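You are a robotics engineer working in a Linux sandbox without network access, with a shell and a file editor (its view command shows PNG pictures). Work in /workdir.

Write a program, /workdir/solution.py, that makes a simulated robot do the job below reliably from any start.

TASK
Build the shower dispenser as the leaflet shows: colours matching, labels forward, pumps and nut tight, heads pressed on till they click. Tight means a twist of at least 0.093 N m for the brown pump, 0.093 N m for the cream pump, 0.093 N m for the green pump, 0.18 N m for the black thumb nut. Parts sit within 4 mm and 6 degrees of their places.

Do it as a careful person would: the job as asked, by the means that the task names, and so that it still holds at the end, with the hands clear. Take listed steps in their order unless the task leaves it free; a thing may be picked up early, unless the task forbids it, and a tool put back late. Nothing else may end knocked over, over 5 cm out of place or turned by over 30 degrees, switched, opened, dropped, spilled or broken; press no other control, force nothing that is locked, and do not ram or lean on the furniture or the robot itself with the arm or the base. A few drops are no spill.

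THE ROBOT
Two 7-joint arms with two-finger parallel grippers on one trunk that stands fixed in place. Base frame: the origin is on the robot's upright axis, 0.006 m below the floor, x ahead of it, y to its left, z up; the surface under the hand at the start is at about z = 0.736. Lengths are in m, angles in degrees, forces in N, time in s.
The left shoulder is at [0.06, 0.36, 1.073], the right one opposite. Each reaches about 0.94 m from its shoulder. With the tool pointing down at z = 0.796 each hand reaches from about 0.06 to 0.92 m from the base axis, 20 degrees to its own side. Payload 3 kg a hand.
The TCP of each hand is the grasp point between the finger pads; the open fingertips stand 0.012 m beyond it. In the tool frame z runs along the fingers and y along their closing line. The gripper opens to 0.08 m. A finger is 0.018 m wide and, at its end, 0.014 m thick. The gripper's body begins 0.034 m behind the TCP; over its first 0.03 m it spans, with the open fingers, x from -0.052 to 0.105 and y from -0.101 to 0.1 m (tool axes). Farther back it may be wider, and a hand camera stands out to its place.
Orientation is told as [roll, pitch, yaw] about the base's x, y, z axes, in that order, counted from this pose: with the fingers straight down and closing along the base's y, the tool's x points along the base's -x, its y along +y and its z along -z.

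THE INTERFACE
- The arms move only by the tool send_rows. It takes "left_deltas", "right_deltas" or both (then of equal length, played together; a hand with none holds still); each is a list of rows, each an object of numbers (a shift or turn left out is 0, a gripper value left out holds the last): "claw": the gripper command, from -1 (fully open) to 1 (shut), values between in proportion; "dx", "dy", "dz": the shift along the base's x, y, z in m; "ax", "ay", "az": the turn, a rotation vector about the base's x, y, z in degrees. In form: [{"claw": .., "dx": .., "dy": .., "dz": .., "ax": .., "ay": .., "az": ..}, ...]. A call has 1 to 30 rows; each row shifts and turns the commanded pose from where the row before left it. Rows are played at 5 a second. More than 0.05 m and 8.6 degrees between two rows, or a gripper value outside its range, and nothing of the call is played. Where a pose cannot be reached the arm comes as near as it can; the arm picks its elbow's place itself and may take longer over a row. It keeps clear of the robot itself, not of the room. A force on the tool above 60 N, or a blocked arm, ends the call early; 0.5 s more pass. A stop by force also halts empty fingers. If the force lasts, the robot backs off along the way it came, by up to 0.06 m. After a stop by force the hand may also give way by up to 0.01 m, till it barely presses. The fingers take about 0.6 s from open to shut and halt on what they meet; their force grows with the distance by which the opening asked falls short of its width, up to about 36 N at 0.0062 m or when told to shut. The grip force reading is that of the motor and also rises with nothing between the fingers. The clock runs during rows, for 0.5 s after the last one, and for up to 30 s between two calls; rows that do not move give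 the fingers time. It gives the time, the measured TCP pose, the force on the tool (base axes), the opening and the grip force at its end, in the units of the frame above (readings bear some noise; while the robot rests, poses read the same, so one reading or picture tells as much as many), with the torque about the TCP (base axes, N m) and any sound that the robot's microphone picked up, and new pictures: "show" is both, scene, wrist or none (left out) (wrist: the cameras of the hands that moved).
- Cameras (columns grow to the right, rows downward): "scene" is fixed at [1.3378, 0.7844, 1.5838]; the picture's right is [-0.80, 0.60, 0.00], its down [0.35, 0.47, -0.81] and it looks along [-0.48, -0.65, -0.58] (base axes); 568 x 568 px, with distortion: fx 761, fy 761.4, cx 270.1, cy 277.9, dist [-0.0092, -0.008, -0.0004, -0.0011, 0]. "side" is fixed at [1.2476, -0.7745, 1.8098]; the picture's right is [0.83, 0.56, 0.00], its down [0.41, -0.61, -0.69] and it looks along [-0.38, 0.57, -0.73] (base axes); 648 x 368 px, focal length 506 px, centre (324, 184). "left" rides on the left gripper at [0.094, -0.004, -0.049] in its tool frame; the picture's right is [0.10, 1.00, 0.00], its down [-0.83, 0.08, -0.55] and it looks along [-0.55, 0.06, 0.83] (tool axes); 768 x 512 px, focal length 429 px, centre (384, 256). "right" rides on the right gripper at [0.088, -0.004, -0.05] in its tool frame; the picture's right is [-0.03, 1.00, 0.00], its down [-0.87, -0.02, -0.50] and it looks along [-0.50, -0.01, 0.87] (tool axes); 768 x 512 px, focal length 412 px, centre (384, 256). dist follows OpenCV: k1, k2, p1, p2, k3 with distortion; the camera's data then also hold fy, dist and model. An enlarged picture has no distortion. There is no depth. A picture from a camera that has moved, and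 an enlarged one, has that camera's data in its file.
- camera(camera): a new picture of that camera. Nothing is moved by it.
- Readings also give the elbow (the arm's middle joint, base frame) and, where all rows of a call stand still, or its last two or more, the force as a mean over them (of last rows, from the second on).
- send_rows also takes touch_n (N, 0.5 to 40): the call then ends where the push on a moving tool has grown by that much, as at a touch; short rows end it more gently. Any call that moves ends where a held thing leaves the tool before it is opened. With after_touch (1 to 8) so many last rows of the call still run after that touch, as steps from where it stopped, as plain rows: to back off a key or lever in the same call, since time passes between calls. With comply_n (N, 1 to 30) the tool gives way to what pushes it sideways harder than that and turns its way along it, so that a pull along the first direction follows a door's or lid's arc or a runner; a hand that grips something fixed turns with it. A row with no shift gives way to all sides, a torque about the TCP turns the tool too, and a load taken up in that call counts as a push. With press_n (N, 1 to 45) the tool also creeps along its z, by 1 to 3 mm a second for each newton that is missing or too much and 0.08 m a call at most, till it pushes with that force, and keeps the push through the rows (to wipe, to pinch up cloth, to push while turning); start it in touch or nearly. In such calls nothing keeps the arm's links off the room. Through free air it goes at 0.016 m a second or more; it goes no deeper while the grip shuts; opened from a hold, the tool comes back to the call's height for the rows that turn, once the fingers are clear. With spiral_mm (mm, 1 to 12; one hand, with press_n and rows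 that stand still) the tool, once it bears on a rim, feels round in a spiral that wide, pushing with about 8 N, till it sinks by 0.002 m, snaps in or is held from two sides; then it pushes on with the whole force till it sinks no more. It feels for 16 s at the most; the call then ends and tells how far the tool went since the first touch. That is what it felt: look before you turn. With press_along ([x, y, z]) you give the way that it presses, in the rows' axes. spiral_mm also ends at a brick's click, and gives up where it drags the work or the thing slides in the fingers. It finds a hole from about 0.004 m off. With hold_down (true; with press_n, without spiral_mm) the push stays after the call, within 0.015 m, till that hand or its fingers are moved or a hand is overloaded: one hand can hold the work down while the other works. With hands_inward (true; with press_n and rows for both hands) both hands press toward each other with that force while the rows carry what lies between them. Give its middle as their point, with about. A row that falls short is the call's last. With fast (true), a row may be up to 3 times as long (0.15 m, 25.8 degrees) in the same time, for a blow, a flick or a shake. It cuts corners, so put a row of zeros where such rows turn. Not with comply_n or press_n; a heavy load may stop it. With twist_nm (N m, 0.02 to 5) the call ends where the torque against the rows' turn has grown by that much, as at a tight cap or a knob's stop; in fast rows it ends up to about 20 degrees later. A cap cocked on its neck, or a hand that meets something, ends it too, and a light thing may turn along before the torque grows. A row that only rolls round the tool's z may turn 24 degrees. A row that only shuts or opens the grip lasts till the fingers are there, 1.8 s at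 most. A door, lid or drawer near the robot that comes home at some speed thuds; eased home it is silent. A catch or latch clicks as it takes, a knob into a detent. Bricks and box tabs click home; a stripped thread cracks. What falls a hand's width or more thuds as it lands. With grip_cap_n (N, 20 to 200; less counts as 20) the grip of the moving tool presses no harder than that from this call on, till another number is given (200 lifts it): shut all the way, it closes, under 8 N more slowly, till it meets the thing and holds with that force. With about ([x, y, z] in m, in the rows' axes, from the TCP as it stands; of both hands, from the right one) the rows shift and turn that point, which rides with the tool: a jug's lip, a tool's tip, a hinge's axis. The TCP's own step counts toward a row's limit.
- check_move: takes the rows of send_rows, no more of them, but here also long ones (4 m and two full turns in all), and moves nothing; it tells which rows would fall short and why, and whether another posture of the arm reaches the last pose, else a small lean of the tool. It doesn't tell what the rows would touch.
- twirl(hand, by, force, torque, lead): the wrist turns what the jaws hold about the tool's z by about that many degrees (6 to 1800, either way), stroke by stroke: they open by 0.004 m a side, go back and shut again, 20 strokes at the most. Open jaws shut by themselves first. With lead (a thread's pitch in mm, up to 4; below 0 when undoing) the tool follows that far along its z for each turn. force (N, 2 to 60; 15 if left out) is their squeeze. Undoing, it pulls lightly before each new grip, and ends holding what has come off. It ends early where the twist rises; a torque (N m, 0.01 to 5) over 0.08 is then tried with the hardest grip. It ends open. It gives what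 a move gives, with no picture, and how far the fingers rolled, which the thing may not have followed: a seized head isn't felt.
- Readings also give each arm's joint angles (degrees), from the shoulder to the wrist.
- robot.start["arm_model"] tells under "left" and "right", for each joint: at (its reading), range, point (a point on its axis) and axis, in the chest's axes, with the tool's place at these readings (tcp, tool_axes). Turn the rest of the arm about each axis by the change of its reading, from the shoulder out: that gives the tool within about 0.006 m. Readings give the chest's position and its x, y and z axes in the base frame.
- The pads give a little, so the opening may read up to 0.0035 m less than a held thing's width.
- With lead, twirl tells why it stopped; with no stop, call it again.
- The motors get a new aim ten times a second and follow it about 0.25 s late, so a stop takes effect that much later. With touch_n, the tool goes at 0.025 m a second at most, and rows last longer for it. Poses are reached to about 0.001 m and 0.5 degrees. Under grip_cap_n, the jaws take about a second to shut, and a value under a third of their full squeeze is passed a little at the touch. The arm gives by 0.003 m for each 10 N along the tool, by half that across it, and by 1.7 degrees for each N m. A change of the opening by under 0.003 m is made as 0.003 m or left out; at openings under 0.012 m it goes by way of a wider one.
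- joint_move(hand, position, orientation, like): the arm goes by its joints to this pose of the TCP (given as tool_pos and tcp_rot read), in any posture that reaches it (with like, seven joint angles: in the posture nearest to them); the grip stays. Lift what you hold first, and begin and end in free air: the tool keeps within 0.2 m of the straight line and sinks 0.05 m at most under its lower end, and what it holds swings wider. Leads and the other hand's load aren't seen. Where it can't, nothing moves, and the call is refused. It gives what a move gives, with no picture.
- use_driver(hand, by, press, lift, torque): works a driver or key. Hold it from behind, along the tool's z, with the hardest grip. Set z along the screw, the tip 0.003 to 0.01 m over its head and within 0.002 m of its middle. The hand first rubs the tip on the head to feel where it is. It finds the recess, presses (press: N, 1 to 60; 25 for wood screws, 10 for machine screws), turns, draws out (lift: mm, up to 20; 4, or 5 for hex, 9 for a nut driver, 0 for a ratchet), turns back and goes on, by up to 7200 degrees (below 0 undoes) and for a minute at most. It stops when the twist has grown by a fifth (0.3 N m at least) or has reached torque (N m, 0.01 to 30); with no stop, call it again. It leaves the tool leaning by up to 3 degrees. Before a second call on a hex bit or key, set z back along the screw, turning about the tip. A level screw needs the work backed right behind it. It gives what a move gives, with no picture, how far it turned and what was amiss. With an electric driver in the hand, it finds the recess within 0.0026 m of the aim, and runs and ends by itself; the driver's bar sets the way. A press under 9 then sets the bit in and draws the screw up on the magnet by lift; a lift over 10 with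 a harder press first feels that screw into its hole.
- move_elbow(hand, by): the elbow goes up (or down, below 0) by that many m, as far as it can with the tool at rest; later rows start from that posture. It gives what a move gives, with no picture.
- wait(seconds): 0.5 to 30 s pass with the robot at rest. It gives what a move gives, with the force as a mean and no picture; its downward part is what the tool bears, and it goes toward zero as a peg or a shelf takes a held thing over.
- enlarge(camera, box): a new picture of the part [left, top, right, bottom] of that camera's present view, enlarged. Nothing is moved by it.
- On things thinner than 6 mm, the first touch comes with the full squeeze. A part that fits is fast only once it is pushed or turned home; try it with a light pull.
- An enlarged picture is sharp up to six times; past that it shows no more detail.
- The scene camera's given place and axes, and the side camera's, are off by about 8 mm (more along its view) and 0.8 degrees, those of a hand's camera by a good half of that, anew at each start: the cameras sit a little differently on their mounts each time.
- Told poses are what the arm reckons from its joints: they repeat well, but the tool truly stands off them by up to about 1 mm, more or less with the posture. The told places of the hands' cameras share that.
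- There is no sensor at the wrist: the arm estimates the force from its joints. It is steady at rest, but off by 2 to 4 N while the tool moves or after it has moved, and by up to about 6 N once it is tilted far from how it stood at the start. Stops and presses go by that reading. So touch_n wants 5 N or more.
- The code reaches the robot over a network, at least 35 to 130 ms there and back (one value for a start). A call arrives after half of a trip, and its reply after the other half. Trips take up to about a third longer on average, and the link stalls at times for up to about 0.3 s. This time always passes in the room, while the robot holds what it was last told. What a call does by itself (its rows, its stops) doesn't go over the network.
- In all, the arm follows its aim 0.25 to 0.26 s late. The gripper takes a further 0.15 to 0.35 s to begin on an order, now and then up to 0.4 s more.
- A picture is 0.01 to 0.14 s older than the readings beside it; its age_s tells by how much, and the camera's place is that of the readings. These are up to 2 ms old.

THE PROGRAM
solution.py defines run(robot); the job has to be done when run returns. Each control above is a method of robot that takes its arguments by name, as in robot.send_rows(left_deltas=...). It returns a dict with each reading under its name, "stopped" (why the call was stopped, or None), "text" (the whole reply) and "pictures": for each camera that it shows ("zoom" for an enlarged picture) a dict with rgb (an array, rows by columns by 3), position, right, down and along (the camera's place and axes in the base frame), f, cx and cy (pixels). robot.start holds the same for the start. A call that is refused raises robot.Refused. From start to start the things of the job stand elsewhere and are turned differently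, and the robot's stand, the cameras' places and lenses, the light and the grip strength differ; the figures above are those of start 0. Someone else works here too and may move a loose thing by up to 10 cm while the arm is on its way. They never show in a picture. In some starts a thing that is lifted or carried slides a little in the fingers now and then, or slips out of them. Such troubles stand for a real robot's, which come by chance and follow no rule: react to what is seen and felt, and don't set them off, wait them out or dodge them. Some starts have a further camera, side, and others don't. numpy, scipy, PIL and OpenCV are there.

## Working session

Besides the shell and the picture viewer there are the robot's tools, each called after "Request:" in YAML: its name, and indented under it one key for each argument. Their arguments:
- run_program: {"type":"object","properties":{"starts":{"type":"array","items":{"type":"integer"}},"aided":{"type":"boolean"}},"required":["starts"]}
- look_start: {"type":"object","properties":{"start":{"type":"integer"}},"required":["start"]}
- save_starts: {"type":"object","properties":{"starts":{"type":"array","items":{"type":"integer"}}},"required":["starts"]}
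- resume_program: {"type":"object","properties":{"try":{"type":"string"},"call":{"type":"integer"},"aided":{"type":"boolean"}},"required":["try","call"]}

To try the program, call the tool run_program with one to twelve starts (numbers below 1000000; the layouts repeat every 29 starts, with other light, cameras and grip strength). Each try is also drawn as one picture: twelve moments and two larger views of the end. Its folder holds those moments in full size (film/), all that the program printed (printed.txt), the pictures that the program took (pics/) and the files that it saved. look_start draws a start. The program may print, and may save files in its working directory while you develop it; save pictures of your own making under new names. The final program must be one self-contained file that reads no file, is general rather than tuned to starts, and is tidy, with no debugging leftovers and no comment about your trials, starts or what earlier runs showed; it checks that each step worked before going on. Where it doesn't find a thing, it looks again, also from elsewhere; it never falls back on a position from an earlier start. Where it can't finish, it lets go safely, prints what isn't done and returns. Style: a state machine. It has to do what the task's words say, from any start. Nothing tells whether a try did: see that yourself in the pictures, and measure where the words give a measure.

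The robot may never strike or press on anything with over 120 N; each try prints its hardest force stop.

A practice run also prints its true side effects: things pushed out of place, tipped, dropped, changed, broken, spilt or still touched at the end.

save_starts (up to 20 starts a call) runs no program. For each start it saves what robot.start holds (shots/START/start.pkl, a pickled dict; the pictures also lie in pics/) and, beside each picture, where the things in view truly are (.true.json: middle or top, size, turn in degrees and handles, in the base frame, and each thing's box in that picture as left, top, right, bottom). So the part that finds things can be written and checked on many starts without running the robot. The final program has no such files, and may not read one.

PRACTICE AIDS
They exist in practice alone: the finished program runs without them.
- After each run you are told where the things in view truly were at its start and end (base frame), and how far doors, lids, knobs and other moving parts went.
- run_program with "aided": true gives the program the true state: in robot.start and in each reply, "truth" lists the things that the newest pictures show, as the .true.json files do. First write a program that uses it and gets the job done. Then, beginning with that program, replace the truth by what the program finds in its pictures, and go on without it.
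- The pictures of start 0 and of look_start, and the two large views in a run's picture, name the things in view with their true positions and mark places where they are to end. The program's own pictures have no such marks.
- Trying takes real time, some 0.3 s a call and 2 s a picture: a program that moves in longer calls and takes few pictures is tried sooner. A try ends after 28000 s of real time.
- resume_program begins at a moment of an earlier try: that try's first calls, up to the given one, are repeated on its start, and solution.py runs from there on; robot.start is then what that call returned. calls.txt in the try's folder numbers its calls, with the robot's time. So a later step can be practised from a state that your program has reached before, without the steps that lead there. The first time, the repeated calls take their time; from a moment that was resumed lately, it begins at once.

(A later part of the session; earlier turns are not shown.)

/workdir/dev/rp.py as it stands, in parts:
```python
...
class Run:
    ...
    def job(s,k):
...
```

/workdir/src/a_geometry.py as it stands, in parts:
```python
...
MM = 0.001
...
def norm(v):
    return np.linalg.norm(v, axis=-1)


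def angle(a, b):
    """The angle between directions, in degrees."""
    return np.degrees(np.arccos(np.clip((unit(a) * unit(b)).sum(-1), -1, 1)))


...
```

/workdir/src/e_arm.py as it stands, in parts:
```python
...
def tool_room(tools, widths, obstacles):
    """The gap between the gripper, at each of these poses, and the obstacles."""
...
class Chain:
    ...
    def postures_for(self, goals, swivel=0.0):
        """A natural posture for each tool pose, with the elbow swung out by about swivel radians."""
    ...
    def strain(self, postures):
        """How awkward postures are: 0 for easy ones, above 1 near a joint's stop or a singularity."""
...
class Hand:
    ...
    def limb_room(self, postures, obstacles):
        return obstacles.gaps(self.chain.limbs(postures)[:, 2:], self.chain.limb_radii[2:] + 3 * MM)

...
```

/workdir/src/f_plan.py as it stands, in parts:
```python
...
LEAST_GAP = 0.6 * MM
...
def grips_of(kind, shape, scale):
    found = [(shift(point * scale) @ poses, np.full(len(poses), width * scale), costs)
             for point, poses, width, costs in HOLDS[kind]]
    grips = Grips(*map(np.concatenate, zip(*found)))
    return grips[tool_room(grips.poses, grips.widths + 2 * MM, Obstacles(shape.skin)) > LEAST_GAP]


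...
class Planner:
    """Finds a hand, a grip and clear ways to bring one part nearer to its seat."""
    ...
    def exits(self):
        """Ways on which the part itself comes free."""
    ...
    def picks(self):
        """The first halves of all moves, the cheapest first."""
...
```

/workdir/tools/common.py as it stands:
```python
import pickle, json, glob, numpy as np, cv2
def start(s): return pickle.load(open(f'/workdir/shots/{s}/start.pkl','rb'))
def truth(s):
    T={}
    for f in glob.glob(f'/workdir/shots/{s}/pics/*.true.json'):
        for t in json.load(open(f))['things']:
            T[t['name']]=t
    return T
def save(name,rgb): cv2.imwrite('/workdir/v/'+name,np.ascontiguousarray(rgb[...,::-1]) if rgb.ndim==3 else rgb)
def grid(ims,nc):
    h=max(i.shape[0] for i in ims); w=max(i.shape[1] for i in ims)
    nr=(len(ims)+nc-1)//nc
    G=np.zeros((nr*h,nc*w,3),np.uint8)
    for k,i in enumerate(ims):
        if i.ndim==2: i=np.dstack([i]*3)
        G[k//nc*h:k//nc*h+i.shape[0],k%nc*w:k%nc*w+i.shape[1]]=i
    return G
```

View /workdir/v/a.png

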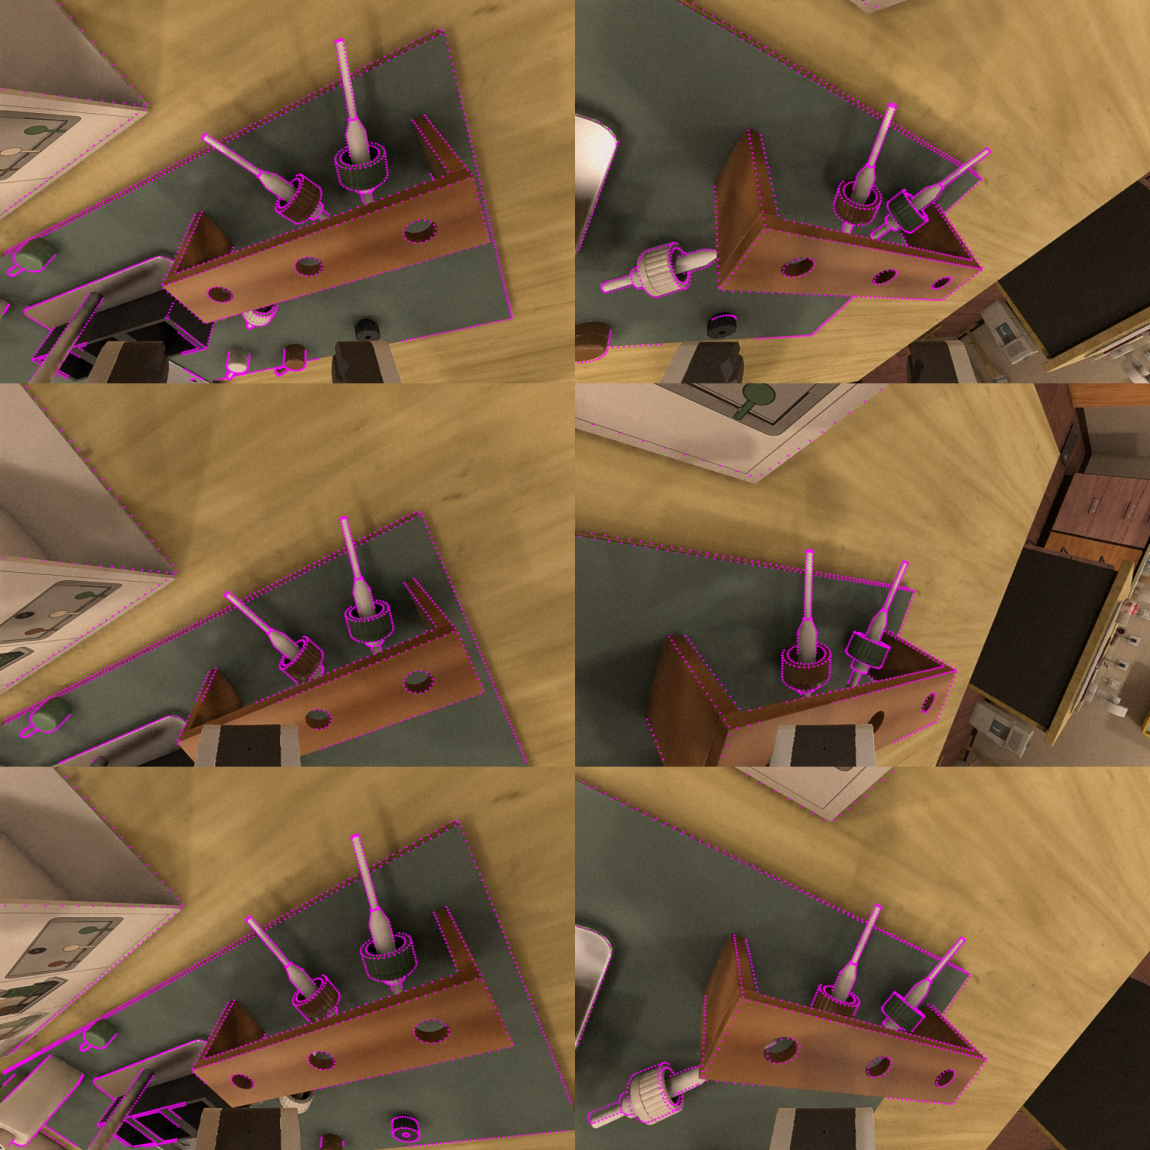

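```bash
cd /workdir/dev; cat > t37.py <<'E'
from rp import *
def d(m): return m and (m.purpose,m.hand.name,round(m.cost,1),round(m.grip.leans),(m.grip.poses[:3,3]/MM).round(0))
for a in sys.argv[1:]:
    s,k=a.split(':'); k=int(k); R=Run(s if '_' in s else '027_start'+s); j=R.job(k); S=j.scene; p=j.part
    P=Planner(S,j.hands,p); print(a,p.name,'exits',len(P.exits()),'picks',len(P.picks),[d(m) for m in P.picks[:3]])
    for f in ('to_seat','to_stand','aside','anywhere'):
        t0=time.time(); print('  ',f,d(getattr(P,f)()),'%.0fs'%(time.time()-t0))
E
OPENBLAS_NUM_THREADS=1 python t37.py 3:4 3:229 3:38
```

```text
3:4 brown pump exits 8 picks 0 []
   to_seat None 0s
   to_stand None 0s
   aside None 0s
   anywhere ('drag', 'right', 2.8, 90, array([  1.,  17., -45.])) 1s
3:229 green pump exits 11 picks 1 [(None, 'right', 3.2, 40, array([-0.,  2., 42.]))]
   to_seat None 0s
   to_stand ('rack', 'right', 3.6, 40, array([-0.,  2., 42.])) 0s
   aside ('spot', 'right', 5.5, 40, array([-0.,  2., 42.])) 1s
   anywhere ('spot', 'right', 5.5, 40, array([-0.,  2., 42.])) 0s
3:38 green head exits 12 picks 0 []
   to_seat None 0s
   to_stand None 0s
   aside None 0s
   anywhere ('drag', 'right', 1.0, 20, array([-11.,  -9.,  38.])) 1s
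```

```bash
cd /workdir/dev; cat > t38.py <<'E'
from rp import *
R=Run('027_start3'); j=R.job(4); S=j.scene; p=j.part; P=Planner(S,j.hands,p); h=j.hands[1]
g=grips_of(p.kind,p.shape,S.unit); g=g[(g.poses[:,2,3]<-0.005)]; T=P.place@g.poses; g=g[angle(T[:,:3,2],-Z)<72]; T=P.place@g.poses
r=tool_room(T,g.widths+5*MM,P.others); print(len(T),(r>LEAST_GAP).sum()); g=g[r>LEAST_GAP]; T=P.place@g.poses
w=norm(T[:,:3,3]-0.207*T[:,:3,2]-h.chain.points[0]); q,ok=h.chain.postures_for(T); st=h.chain.strain(q); lr=h.limb_room(q,P.others)
for k in np.argsort(w)[:8]: print((g.poses[k,:3,3]/MM).round(),T[k,:3,3].round(3),T[k,:3,2].round(2),w[k].round(3),ok[k],st[k].round(2),lr[k].round(3),np.degrees(q[k]).round())
E
OPENBLAS_NUM_THREADS=1 python t38.py
```

```text
1436 20
[ -1.   3. -66.] [ 0.822 -0.293  0.751] [-0.11 -0.21 -0.97] 0.803 True 1.06 0.025 [ 9. 77. -4. 39. -7. 72. -5.]
[  1.   3. -54.] [ 0.811 -0.297  0.751] [-0.21  0.11 -0.97] 0.805 True 1.98 0.025 [  2.  78.   3.  36.   5.  77. -16.]
[  2.   3. -66.] [ 0.823 -0.295  0.751] [-0.14  0.48 -0.87] 0.805 True 4.22 0.025 [  -7.   82.   16.   35.   13.   75. -205.]
[  0.   3. -66.] [ 0.823 -0.293  0.751] [-0.16 -0.05 -0.99] 0.809 False 1727.62 0.025 [  6.  83.  -1.  27.  -1.  79. -11.]
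[  1.   3. -66.] [ 0.823 -0.294  0.751] [-0.21  0.11 -0.97] 0.817 False 8.99 0.025 [  2.  87.   4.  21.   3.  84. -15.]
[ -0.   3. -54.] [ 0.811 -0.296  0.751] [-0.28 -0.25 -0.93] 0.827 False 1.18 0.025 [11. 77. -7. 39. -6. 83. -5.]
[  0.   3. -54.] [ 0.811 -0.297  0.751] [-0.32 -0.1  -0.94] 0.832 False 0.5 0.025 [  7.  74.  -2.  44.  -2.  82. -10.]
[ -1.   3. -67.] [ 0.823 -0.292  0.751] [-0.23 -0.41 -0.88] 0.837 False 0.27 0.025 [ 16.  71. -13.  51.  -8.  77.   1.]
```

```bash
cd /workdir; ls; wc -l src/*; cat tools/build.py; cat LIMIT; ls tries 2>/dev/null | tail
```

```text
LIMIT
cache
dev
pics
runs
shots
solution.py
src
src_old
start0
tools
v
      0 src/__pycache__
    277 src/a_geometry.py
    123 src/b_models.py
    408 src/c_vision.py
    330 src/d_scene.py
    379 src/e_arm.py
    376 src/f_plan.py
    470 src/g_job.py
   2363 total
import glob,sys,re
parts=[re.sub(r'\Afrom \w+ import \*\n','',open(f).read()).strip('\n') for f in sorted(glob.glob('/workdir/src/[a-z]_*.py'))]
s='\n\n\n'.join(parts)+'\n'
if 'dev' in sys.argv: s+='\n\n'+open('/workdir/dev/dj.py').read()
open('/workdir/solution.py','w').write(s); print(len(s.splitlines()),'lines')
12wc: src/__pycache__: Is a directory
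```

```bash
cd /workdir; cat src/a_geometry.py src/b_models.py
```

```text
import copy
import itertools
import re
import warnings
from dataclasses import dataclass, replace
from functools import cache, cached_property

import cv2
import numpy as np
from scipy import ndimage, special
from scipy.spatial import ConvexHull, cKDTree
from scipy.spatial.transform import Rotation

MM = 0.001
X, Y, Z = np.eye(3)
ALL_ROUND, SQUARE = np.arange(0, 360, 10), (0, 90, 180, 270)
HANDS = ("left", "right")
COLOURS = ("brown", "cream", "green")
STEPS = ("bottle", "pump", "plate", "nut", "head")


# ---------------------------------------------------------------- poses

def unit(v):
    v = np.asarray(v, float)
    return v / np.maximum(np.linalg.norm(v, axis=-1, keepdims=True), 1e-12)


def norm(v):
    return np.linalg.norm(v, axis=-1)


def angle(a, b):
    """The angle between directions, in degrees."""
    return np.degrees(np.arccos(np.clip((unit(a) * unit(b)).sum(-1), -1, 1)))


def pose(rotation=np.eye(3), position=(0, 0, 0)):
    rotation, position = np.asarray(rotation), np.asarray(position)
    out = np.zeros(np.broadcast_shapes(rotation.shape[:-2], position.shape[:-1]) + (4, 4))
    out[..., :3, :3], out[..., :3, 3], out[..., 3, 3] = rotation, position, 1
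    return out


def shift(vector):
    return pose(position=vector)


def turn(axis, degrees):
    vector = np.radians(np.asarray(degrees, float))[..., None] * unit(axis)
    return pose(Rotation.from_rotvec(vector).as_matrix())


def about(point, motion):
    """The same motion, taken about this point instead of the origin."""
    return shift(point) @ motion @ shift(-np.asarray(point))


def swing(a, b):
    """The shortest turn that takes direction a to direction b."""
    axis = np.cross(a, b)
    return turn(axis if norm(axis) > 1e-9 else np.cross(a, [0.3, 0.5, 0.7]), angle(a, b))


def frame(z, y, position=(0, 0, 0)):
    """A pose with this z axis and its y axis as near to y as can be."""
    z, x = np.broadcast_arrays(unit(z), unit(np.cross(y, z)))
    return pose(np.stack([x, np.cross(z, x), z], -1), position)


def inverse(T):
    back = np.swapaxes(T[..., :3, :3], -1, -2)
    return pose(back, -(back @ T[..., :3, 3:])[..., 0])


def apply(T, points):
    points = np.asarray(points, float)
    if points.ndim == 1:
        return T[..., :3, :3] @ points + T[..., :3, 3]
    return points @ np.swapaxes(T[..., :3, :3], -1, -2) + T[..., None, :3, 3]


def nudged(T, step):
    """T shifted by step[:3] and turned about its own origin by the rotation vector step[3:]."""
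    step = np.asarray(step)
    return pose(Rotation.from_rotvec(step[..., 3:6]).as_matrix() @ T[..., :3, :3], T[..., :3, 3] + step[..., :3])


def difference(A, B):
    """The step with which nudged() takes A to B."""
    spin = Rotation.from_matrix(B[..., :3, :3] @ np.swapaxes(A[..., :3, :3], -1, -2)).as_rotvec()
    return np.concatenate([B[..., :3, 3] - A[..., :3, 3], spin], -1)


def apart(A, B, metres, degrees):
    """How far apart two poses are, where a shift of so many metres or a turn of so many degrees counts as one."""
    return norm(difference(A, B) / np.repeat([metres, np.radians(degrees)], 3))


def line(A, B, metres, degrees):
    """Poses on the straight way from A (left out) to B, at most so far apart."""
    step = difference(A, B)
    count = int(max(norm(step[:3]) / metres, np.degrees(norm(step[3:])) / degrees)) + 1
    return nudged(A, np.linspace(0, 1, count + 1)[1:, None] * step)


def along(ways, step=0.012):
    """Offsets along ways that lead from zero through their corners."""
    corners = np.concatenate([np.zeros_like(ways[..., :1, :]), ways], -2)
    legs = [np.linspace(a, b, int(norm(b - a).max(initial=0) / step) + 2)[1:]
            for a, b in itertools.pairwise(np.moveaxis(corners, -2, 0))]
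    return np.concatenate([corners[None, ..., 0, :]] + legs)


def tilt(T):
    return angle(T[..., :3, 2], Z)


def heading(direction):
    return np.degrees(np.arctan2(direction[..., 1], direction[..., 0]))


def compass(degrees):
    a = np.radians(degrees)
    return np.stack([np.cos(a), np.sin(a), np.zeros_like(a)], -1)


def wrap(degrees, period=360):
    return (degrees + period / 2) % period - period / 2


# ---------------------------------------------------------------- shapes

def box(xs, ys, zs):
    return np.array(list(itertools.product(xs, ys, zs)), float)


def ring(radius, z, x=0.0, y=0.0, sides=32):
    return radius * compass(np.arange(sides) * 360 / sides) + [x, y, z]


def lathe(profile, x=0.0, y=0.0, sides=32):
    return np.vstack([ring(radius, z, x, y, sides) for radius, z in profile])


def oblong(half_x, half_y, z, radius=0.0, x=0.0, y=0.0):
    """The outline of a level rectangle with rounded corners."""
    arcs = []
    for k, (sx, sy) in enumerate([(1, 1), (-1, 1), (-1, -1), (1, -1)]):
        arc = radius * compass(90 * k + np.linspace(0, 90, 5 if radius else 1))
        arcs.append(arc + [x + sx * (half_x - radius), y + sy * (half_y - radius), z])
    return np.vstack(arcs)


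def thinned(points, grain):
    return points[np.unique(np.round(points / grain), axis=0, return_index=True)[1]]


class Shape:
    """Convex solids, given by their corners, and outlines drawn on their faces (holes, print).

    Sizes come in millimetres and are multiplied by scale. The shape keeps samples of its edges,
    to be compared with pictures, and of its skin, to keep the robot clear of it.
    """

    def __init__(self, solids, marks=(), scale=1.0, spacing=2.0, grain=2.5):
        self.solids, self.planes, self.grain = [], [], grain * MM
        self._triangles = []
        edges = []
        for corners in solids:
            edges += self._add_solid(np.asarray(corners) * MM * scale)
        for outline, normal in marks:
            outline = np.asarray(outline) * MM * scale
            edges += [(a, b, normal, normal, True) for a, b in zip(outline, np.roll(outline, 1, 0))]
        self._sample_edges(edges, spacing * MM * scale)
        self.corners = np.vstack(self.solids or self.points)
        self.middle = (self.corners.min(0) + self.corners.max(0)) / 2
        self.radius = norm(self.corners - self.middle).max()

    def _add_solid(self, corners):
        hull = ConvexHull(corners)
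        self.solids.append(corners[hull.vertices])
        self.planes.append(np.unique(hull.equations.round(6), axis=0))
        self._triangles += list(corners[hull.simplices])
        normals, edges = hull.equations[:, :3], {}
        for face, (triangle, neighbours) in enumerate(zip(hull.simplices, hull.neighbors)):
            for k, other in enumerate(neighbours):
                bend = normals[face] @ normals[other]
                if face < other and bend < 0.99999:
                    a, b = sorted((triangle[k - 1], triangle[k - 2]))
                    edges[a, b] = (corners[a], corners[b], normals[face], normals[other], bend < 0.5)
        return [edges[key] for key in sorted(edges)]

    def _sample_edges(self, edges, spacing):
        a, b, one, two, sharp = (np.array(column) for column in zip(*edges))
        counts = np.maximum(np.round(norm(b - a) / spacing), 1).astype(int)
        edge = np.repeat(np.arange(len(a)), counts)
        along = np.concatenate([(np.arange(n) + 0.5) / n for n in counts])
        points = a[edge] + along[:, None] * (b - a)[edge]
        bare = np.ones(len(points), bool)
        for out, back in ((one[edge], two[edge]), (two[edge], one[edge])):
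            probe = points + 0.2 * MM * out - 0.05 * MM * back
            for planes in self.planes:
                bare &= (probe @ planes[:, :3].T + planes[:, 3]).max(1) > 0
        edge = edge[bare]
        self.points, self.tangents, self.sharp = points[bare], unit(b - a)[edge], sharp[edge]
        self.one, self.two = one[edge], two[edge]
        self.lengths = (norm(b - a) / counts / spacing)[edge]

    @cached_property
    def skin(self):
        points = []
        for triangle in self._triangles:
            sides = norm(np.roll(triangle, 1, 0) - np.roll(triangle, 2, 0))
            tip, a, b = np.roll(triangle, -sides.argmin(), 0)
            base = np.linspace(a, b, int(1.5 * sides.min() / self.grain) + 2)
            points.append(np.linspace(base, tip, int(1.5 * sides.max() / self.grain) + 2).reshape(-1, 3))
        points = np.vstack([self.corners, self.points[self.sharp]] + points)
        return thinned(points, self.grain)

    @cached_property
    def rough_skin(self):
        return thinned(self.skin, np.clip(np.sqrt(len(self.skin) / 500), 1, 2.2) * self.grain)

    def outline(self, eyes):
        """Which edge samples show from each eye, leaving aside what hides them."""
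        one, two = (eyes @ normals.T > (normals * self.points).sum(1) for normals in (self.one, self.two))
        return (one != two) | (self.sharp & one)

    def hides(self, points, eye, swell=0.0):
        """Which points this shape, grown by swell, hides from eye."""
        sight = eye - points
        reach = norm(sight)
        sight = sight / reach[:, None]
        hidden = np.zeros(len(points), bool)
        for corners, planes in zip(self.solids, self.planes):
            middle = corners.mean(0)
            near = ~hidden & (norm(np.cross(middle - points, sight)) < norm(corners - middle).max() + 2 * swell)
            if near.any():
                height = points[near] @ planes[:, :3].T + planes[:, 3] - swell + 0.05 * MM
                rate = sight[near] @ planes[:, :3].T + 1e-12
                crossing = -height / rate
                enter = np.where(rate < 0, crossing, 0).max(1).clip(0)
                leave = np.where(rate > 0, crossing, np.inf).min(1)
                hidden[near] = enter < np.minimum(leave, reach[near])
        return hidden


class Body:
    """A shape at a place."""

    def __init__(self, shape, place=None):
        self.shape, self.pose = shape, place

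    @property
    def middle(self):
        return apply(self.pose, self.shape.middle)

    def move(self, step, riders=()):
        """Nudges the body, and with it the bodies that ride on it."""
        motion = about(self.pose[:3, 3], nudged(np.eye(4), step))
        for body in (self, *riders):
            body.pose = motion @ body.pose

    def hides(self, points, eye, swell=0.0):
        if norm(np.cross(self.middle - eye, unit(points - eye))).min(initial=9) > self.shape.radius + swell:
            return np.zeros(len(points), bool)
        back = inverse(self.pose)
        return self.shape.hides(apply(back, points), apply(back, eye), swell)

    def clearances(self, points, most):
        """How far each point is outside the body, counted up to most; below zero inside it."""
        local, gaps = apply(inverse(self.pose), points), np.full(points.shape[:-1], most)
        for corners, planes in zip(self.shape.solids, self.shape.planes):
            near = ((local > corners.min(0) - most) & (local < corners.max(0) + most)).all(-1)
            gaps[near] = np.minimum(gaps[near], (local[near] @ planes[:, :3].T + planes[:, 3]).max(1))
        return gaps
from a_geometry import *
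# ---------------------------------------------------------------- the kit

# Proportions of the kit in millimetres. Its true size, like every place, is measured anew at each start.
# The fixture (board, holder and rack) has its origin on the board under the holder's middle,
# x along the row of pockets towards the rack, and y to the back.
BOARD_X, BOARD_Y, BOARD_DEPTH = (-347.5, 347.5), (-170.8, 110.5), 8.8
POCKETS = np.array([(x, -11.4, 7.0) for x in (-62, 0, 62)])
POCKET_RIM, TAG_Y = 41.8, -39.5
POST = np.array([0, 35.6, 104.2])
STUD_TOP = 119.7
RACK_HOLES = np.array([(238.6 + x, 49.6, 69.1) for x in (-60, 0, 60)])
BOTTLE_HALF, SHOULDER, MOUTH = 22.5, 80.1, 91.7
LABEL_ROWS = (51.3, 57.4, 62.0)  # the name, and the blank rows under and over it
COLLAR_RADIUS, COLLAR, BOSS_TOP, STEM_TOP, TUBE_END = 14.86, 16.9, 25.1, 42.9, -65.8
HEAD_RADIUS, HEAD = 12.05, 18.6
NUT_RADIUS, NUT = 11.6, 15.0
PLATE_HALF, PLATE_BACK, PLATE, LIP_Y, LIP = 89.3, 60.0, 2.0, -22.2, 15.3
SEAT_HEIGHTS = {"bottle": 0.0, "pump": 80.8, "head": 113.9}
PUMP_PERCH = 7.0  # how far above its seat a pump rests before it is screwed home


def rod(a, b, radius):
    a, b = np.array(a, float), np.array(b, float)
    return apply(frame(b - a, X, a), lathe([(radius, 0), (radius, norm(b - a))], sides=12))


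def board_shape(scale):
    return Shape([box(BOARD_X, BOARD_Y, (-BOARD_DEPTH, 0))], scale=scale, spacing=8)


def bench_pieces():
    """The solids and marks of the board with its rack."""
    rack_x, rack_y, rack_z = RACK_HOLES[1]
    across = (rack_y - 21.5, rack_y + 21.5)
    solids = [box(BOARD_X, BOARD_Y, (-BOARD_DEPTH, 0)),
              box((rack_x - 88, rack_x + 88), across, (rack_z - 7, rack_z)),
              box((rack_x - 88, rack_x - 81), across, (0, rack_z - 7)),
              box((rack_x + 81, rack_x + 88), across, (0, rack_z - 7))]
    return solids, [(ring(7.55, z, x, y, 16), Z) for x, y, z in RACK_HOLES]


def holder_pieces():
    row = POCKETS[1, 1]
    solids = [np.vstack([oblong(103, 51.2, z, 10.6) for z in (0, 6)]),
              box((-91.9, 91.9), (row - 26.6, row + 26.6), (6, POCKET_RIM)),
              lathe([(6.45, 6), (6.45, POST[2])], *POST[:2], sides=24),
              lathe([(2.6, POST[2]), (2.6, STUD_TOP - 0.8), (1.8, STUD_TOP)], *POST[:2], sides=12)]
    return solids, [(oblong(23.45, 23.45, POCKET_RIM, 0, x, y), Z) for x, y, _ in POCKETS]


def fixture_shape(scale):
    return Shape(*(a + b for a, b in zip(bench_pieces(), holder_pieces())), scale, spacing=4)


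def stud_shape(scale):
    return Shape(holder_pieces()[0][-1:], [(ring(1.8, STUD_TOP, *POST[:2], 12), Z)], scale, spacing=0.7)


def bottle_shape(scale):
    profile = [(2.3, 0), (0.7, 0.7), (0, 2.3), (0, SHOULDER - 3.6), (1.05, SHOULDER - 1.05), (3.6, SHOULDER)]
    body = np.vstack([oblong(BOTTLE_HALF - inset, BOTTLE_HALF - inset, z, 6.8 - inset) for inset, z in profile])
    return Shape([body, lathe([(10.8, SHOULDER), (10.8, MOUTH)])], [(ring(8.27, MOUTH), Z)], scale, grain=3)


def pump_shape(scale):
    return Shape([lathe([(COLLAR_RADIUS, 0), (COLLAR_RADIUS, COLLAR - 1.2), (COLLAR_RADIUS - 1.2, COLLAR)]),
                  lathe([(6.55, COLLAR), (6.55, BOSS_TOP - 0.6), (5.95, BOSS_TOP)], sides=20),
                  lathe([(3.15, BOSS_TOP), (3.15, STEM_TOP - 0.5), (2.65, STEM_TOP)], sides=12),
                  lathe([(5.65, 0), (5.65, -14.7), (2.2, -24.2)], sides=20),
                  lathe([(1.9, -24.2), (1.9, TUBE_END)], sides=12)], [(ring(11.6, 0), -Z)], scale)


def head_shape(scale):
    cap = lathe([(HEAD_RADIUS - inset, HEAD - drop) for inset, drop in
                 [(0, HEAD), (0, 2.65), (0.35, 1.3), (1.3, 0.35), (2.65, 0)]])
    nozzle = [rod((0, -11, 14), (0, -33.1, 13.85), 3.15), rod((0, -32.3, 14.15), (0, -36.6, 10.2), 3.15)]
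    return Shape([cap] + nozzle, [(ring(3.3, 0, sides=12), -Z)], scale)


def nut_shape(scale):
    bore = [(ring(2.8, NUT, sides=12), Z), (ring(2.8, 0, sides=12), -Z)]
    return Shape([lathe([(NUT_RADIUS, 4.3), (NUT_RADIUS, NUT)]), lathe([(7.5, 0), (7.5, 4.3)])], bore, scale)


def plate_shape(scale):
    length = (-PLATE_HALF, PLATE_HALF)
    marks = []
    for z, normal in ((PLATE, Z), (0, -Z)):
        marks += [(ring(8.55, z, x, sides=20), normal) for x in POCKETS[:, 0]]
        marks.append((ring(3.63, z, 0, POST[1] - POCKETS[1, 1], 12), normal))
    return Shape([box(length, (LIP_Y + 1, PLATE_BACK), (0, PLATE)), box(length, (LIP_Y - 1, LIP_Y + 1), (0, LIP))],
                 marks, scale, spacing=3, grain=3)


def leaflet_shape(scale):
    profile = ((-87, 2), (-84, 0), (47, 250), (50, 248.5), (92, 0))
    return Shape([[(x, y, z) for x in (-195.5, 195.5) for y, z in profile]], scale=scale, spacing=8, grain=5)


def basket_shape(half_x, half_y, height):
    return Shape([np.vstack([oblong(half_x, half_y, z, 15) for z in (0, height)])], spacing=8, grain=5)


PART_SHAPES = {"plate": plate_shape, "bottle": bottle_shape, "pump": pump_shape, "nut": nut_shape,
               "head": head_shape}


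def gripper_shape(width):
    """The fingers, for what they hide in their own camera's pictures."""
    solids = []
    for side in (-1, 1):
        pad = box((-9, 9), (0, 14.5), (-6, 12))
        link = np.vstack([box((-9, 9), (7, 14.5), [-6]), box((-10.5, 10.5), (10, 24.5), (-23, -34))])
        solids += [(corners + [0, width / MM / 2, 0]) * [1, side, 1] for corners in (pad, link)]
    return Shape(solids)


def fingertip_shape(width):
    """The lines on the fingertips by which a hand's camera is calibrated."""
    lines = [((9.65, -4), (9.65, 7)), ((14.6, -4), (14.6, 7)), ((3, 9.9), (13, 9.9))]
    return Shape([], [([(8.75, side * (width / MM / 2 + y), z) for y, z in ends], X)
                      for ends in lines for side in (-1, 1)], spacing=1)
```

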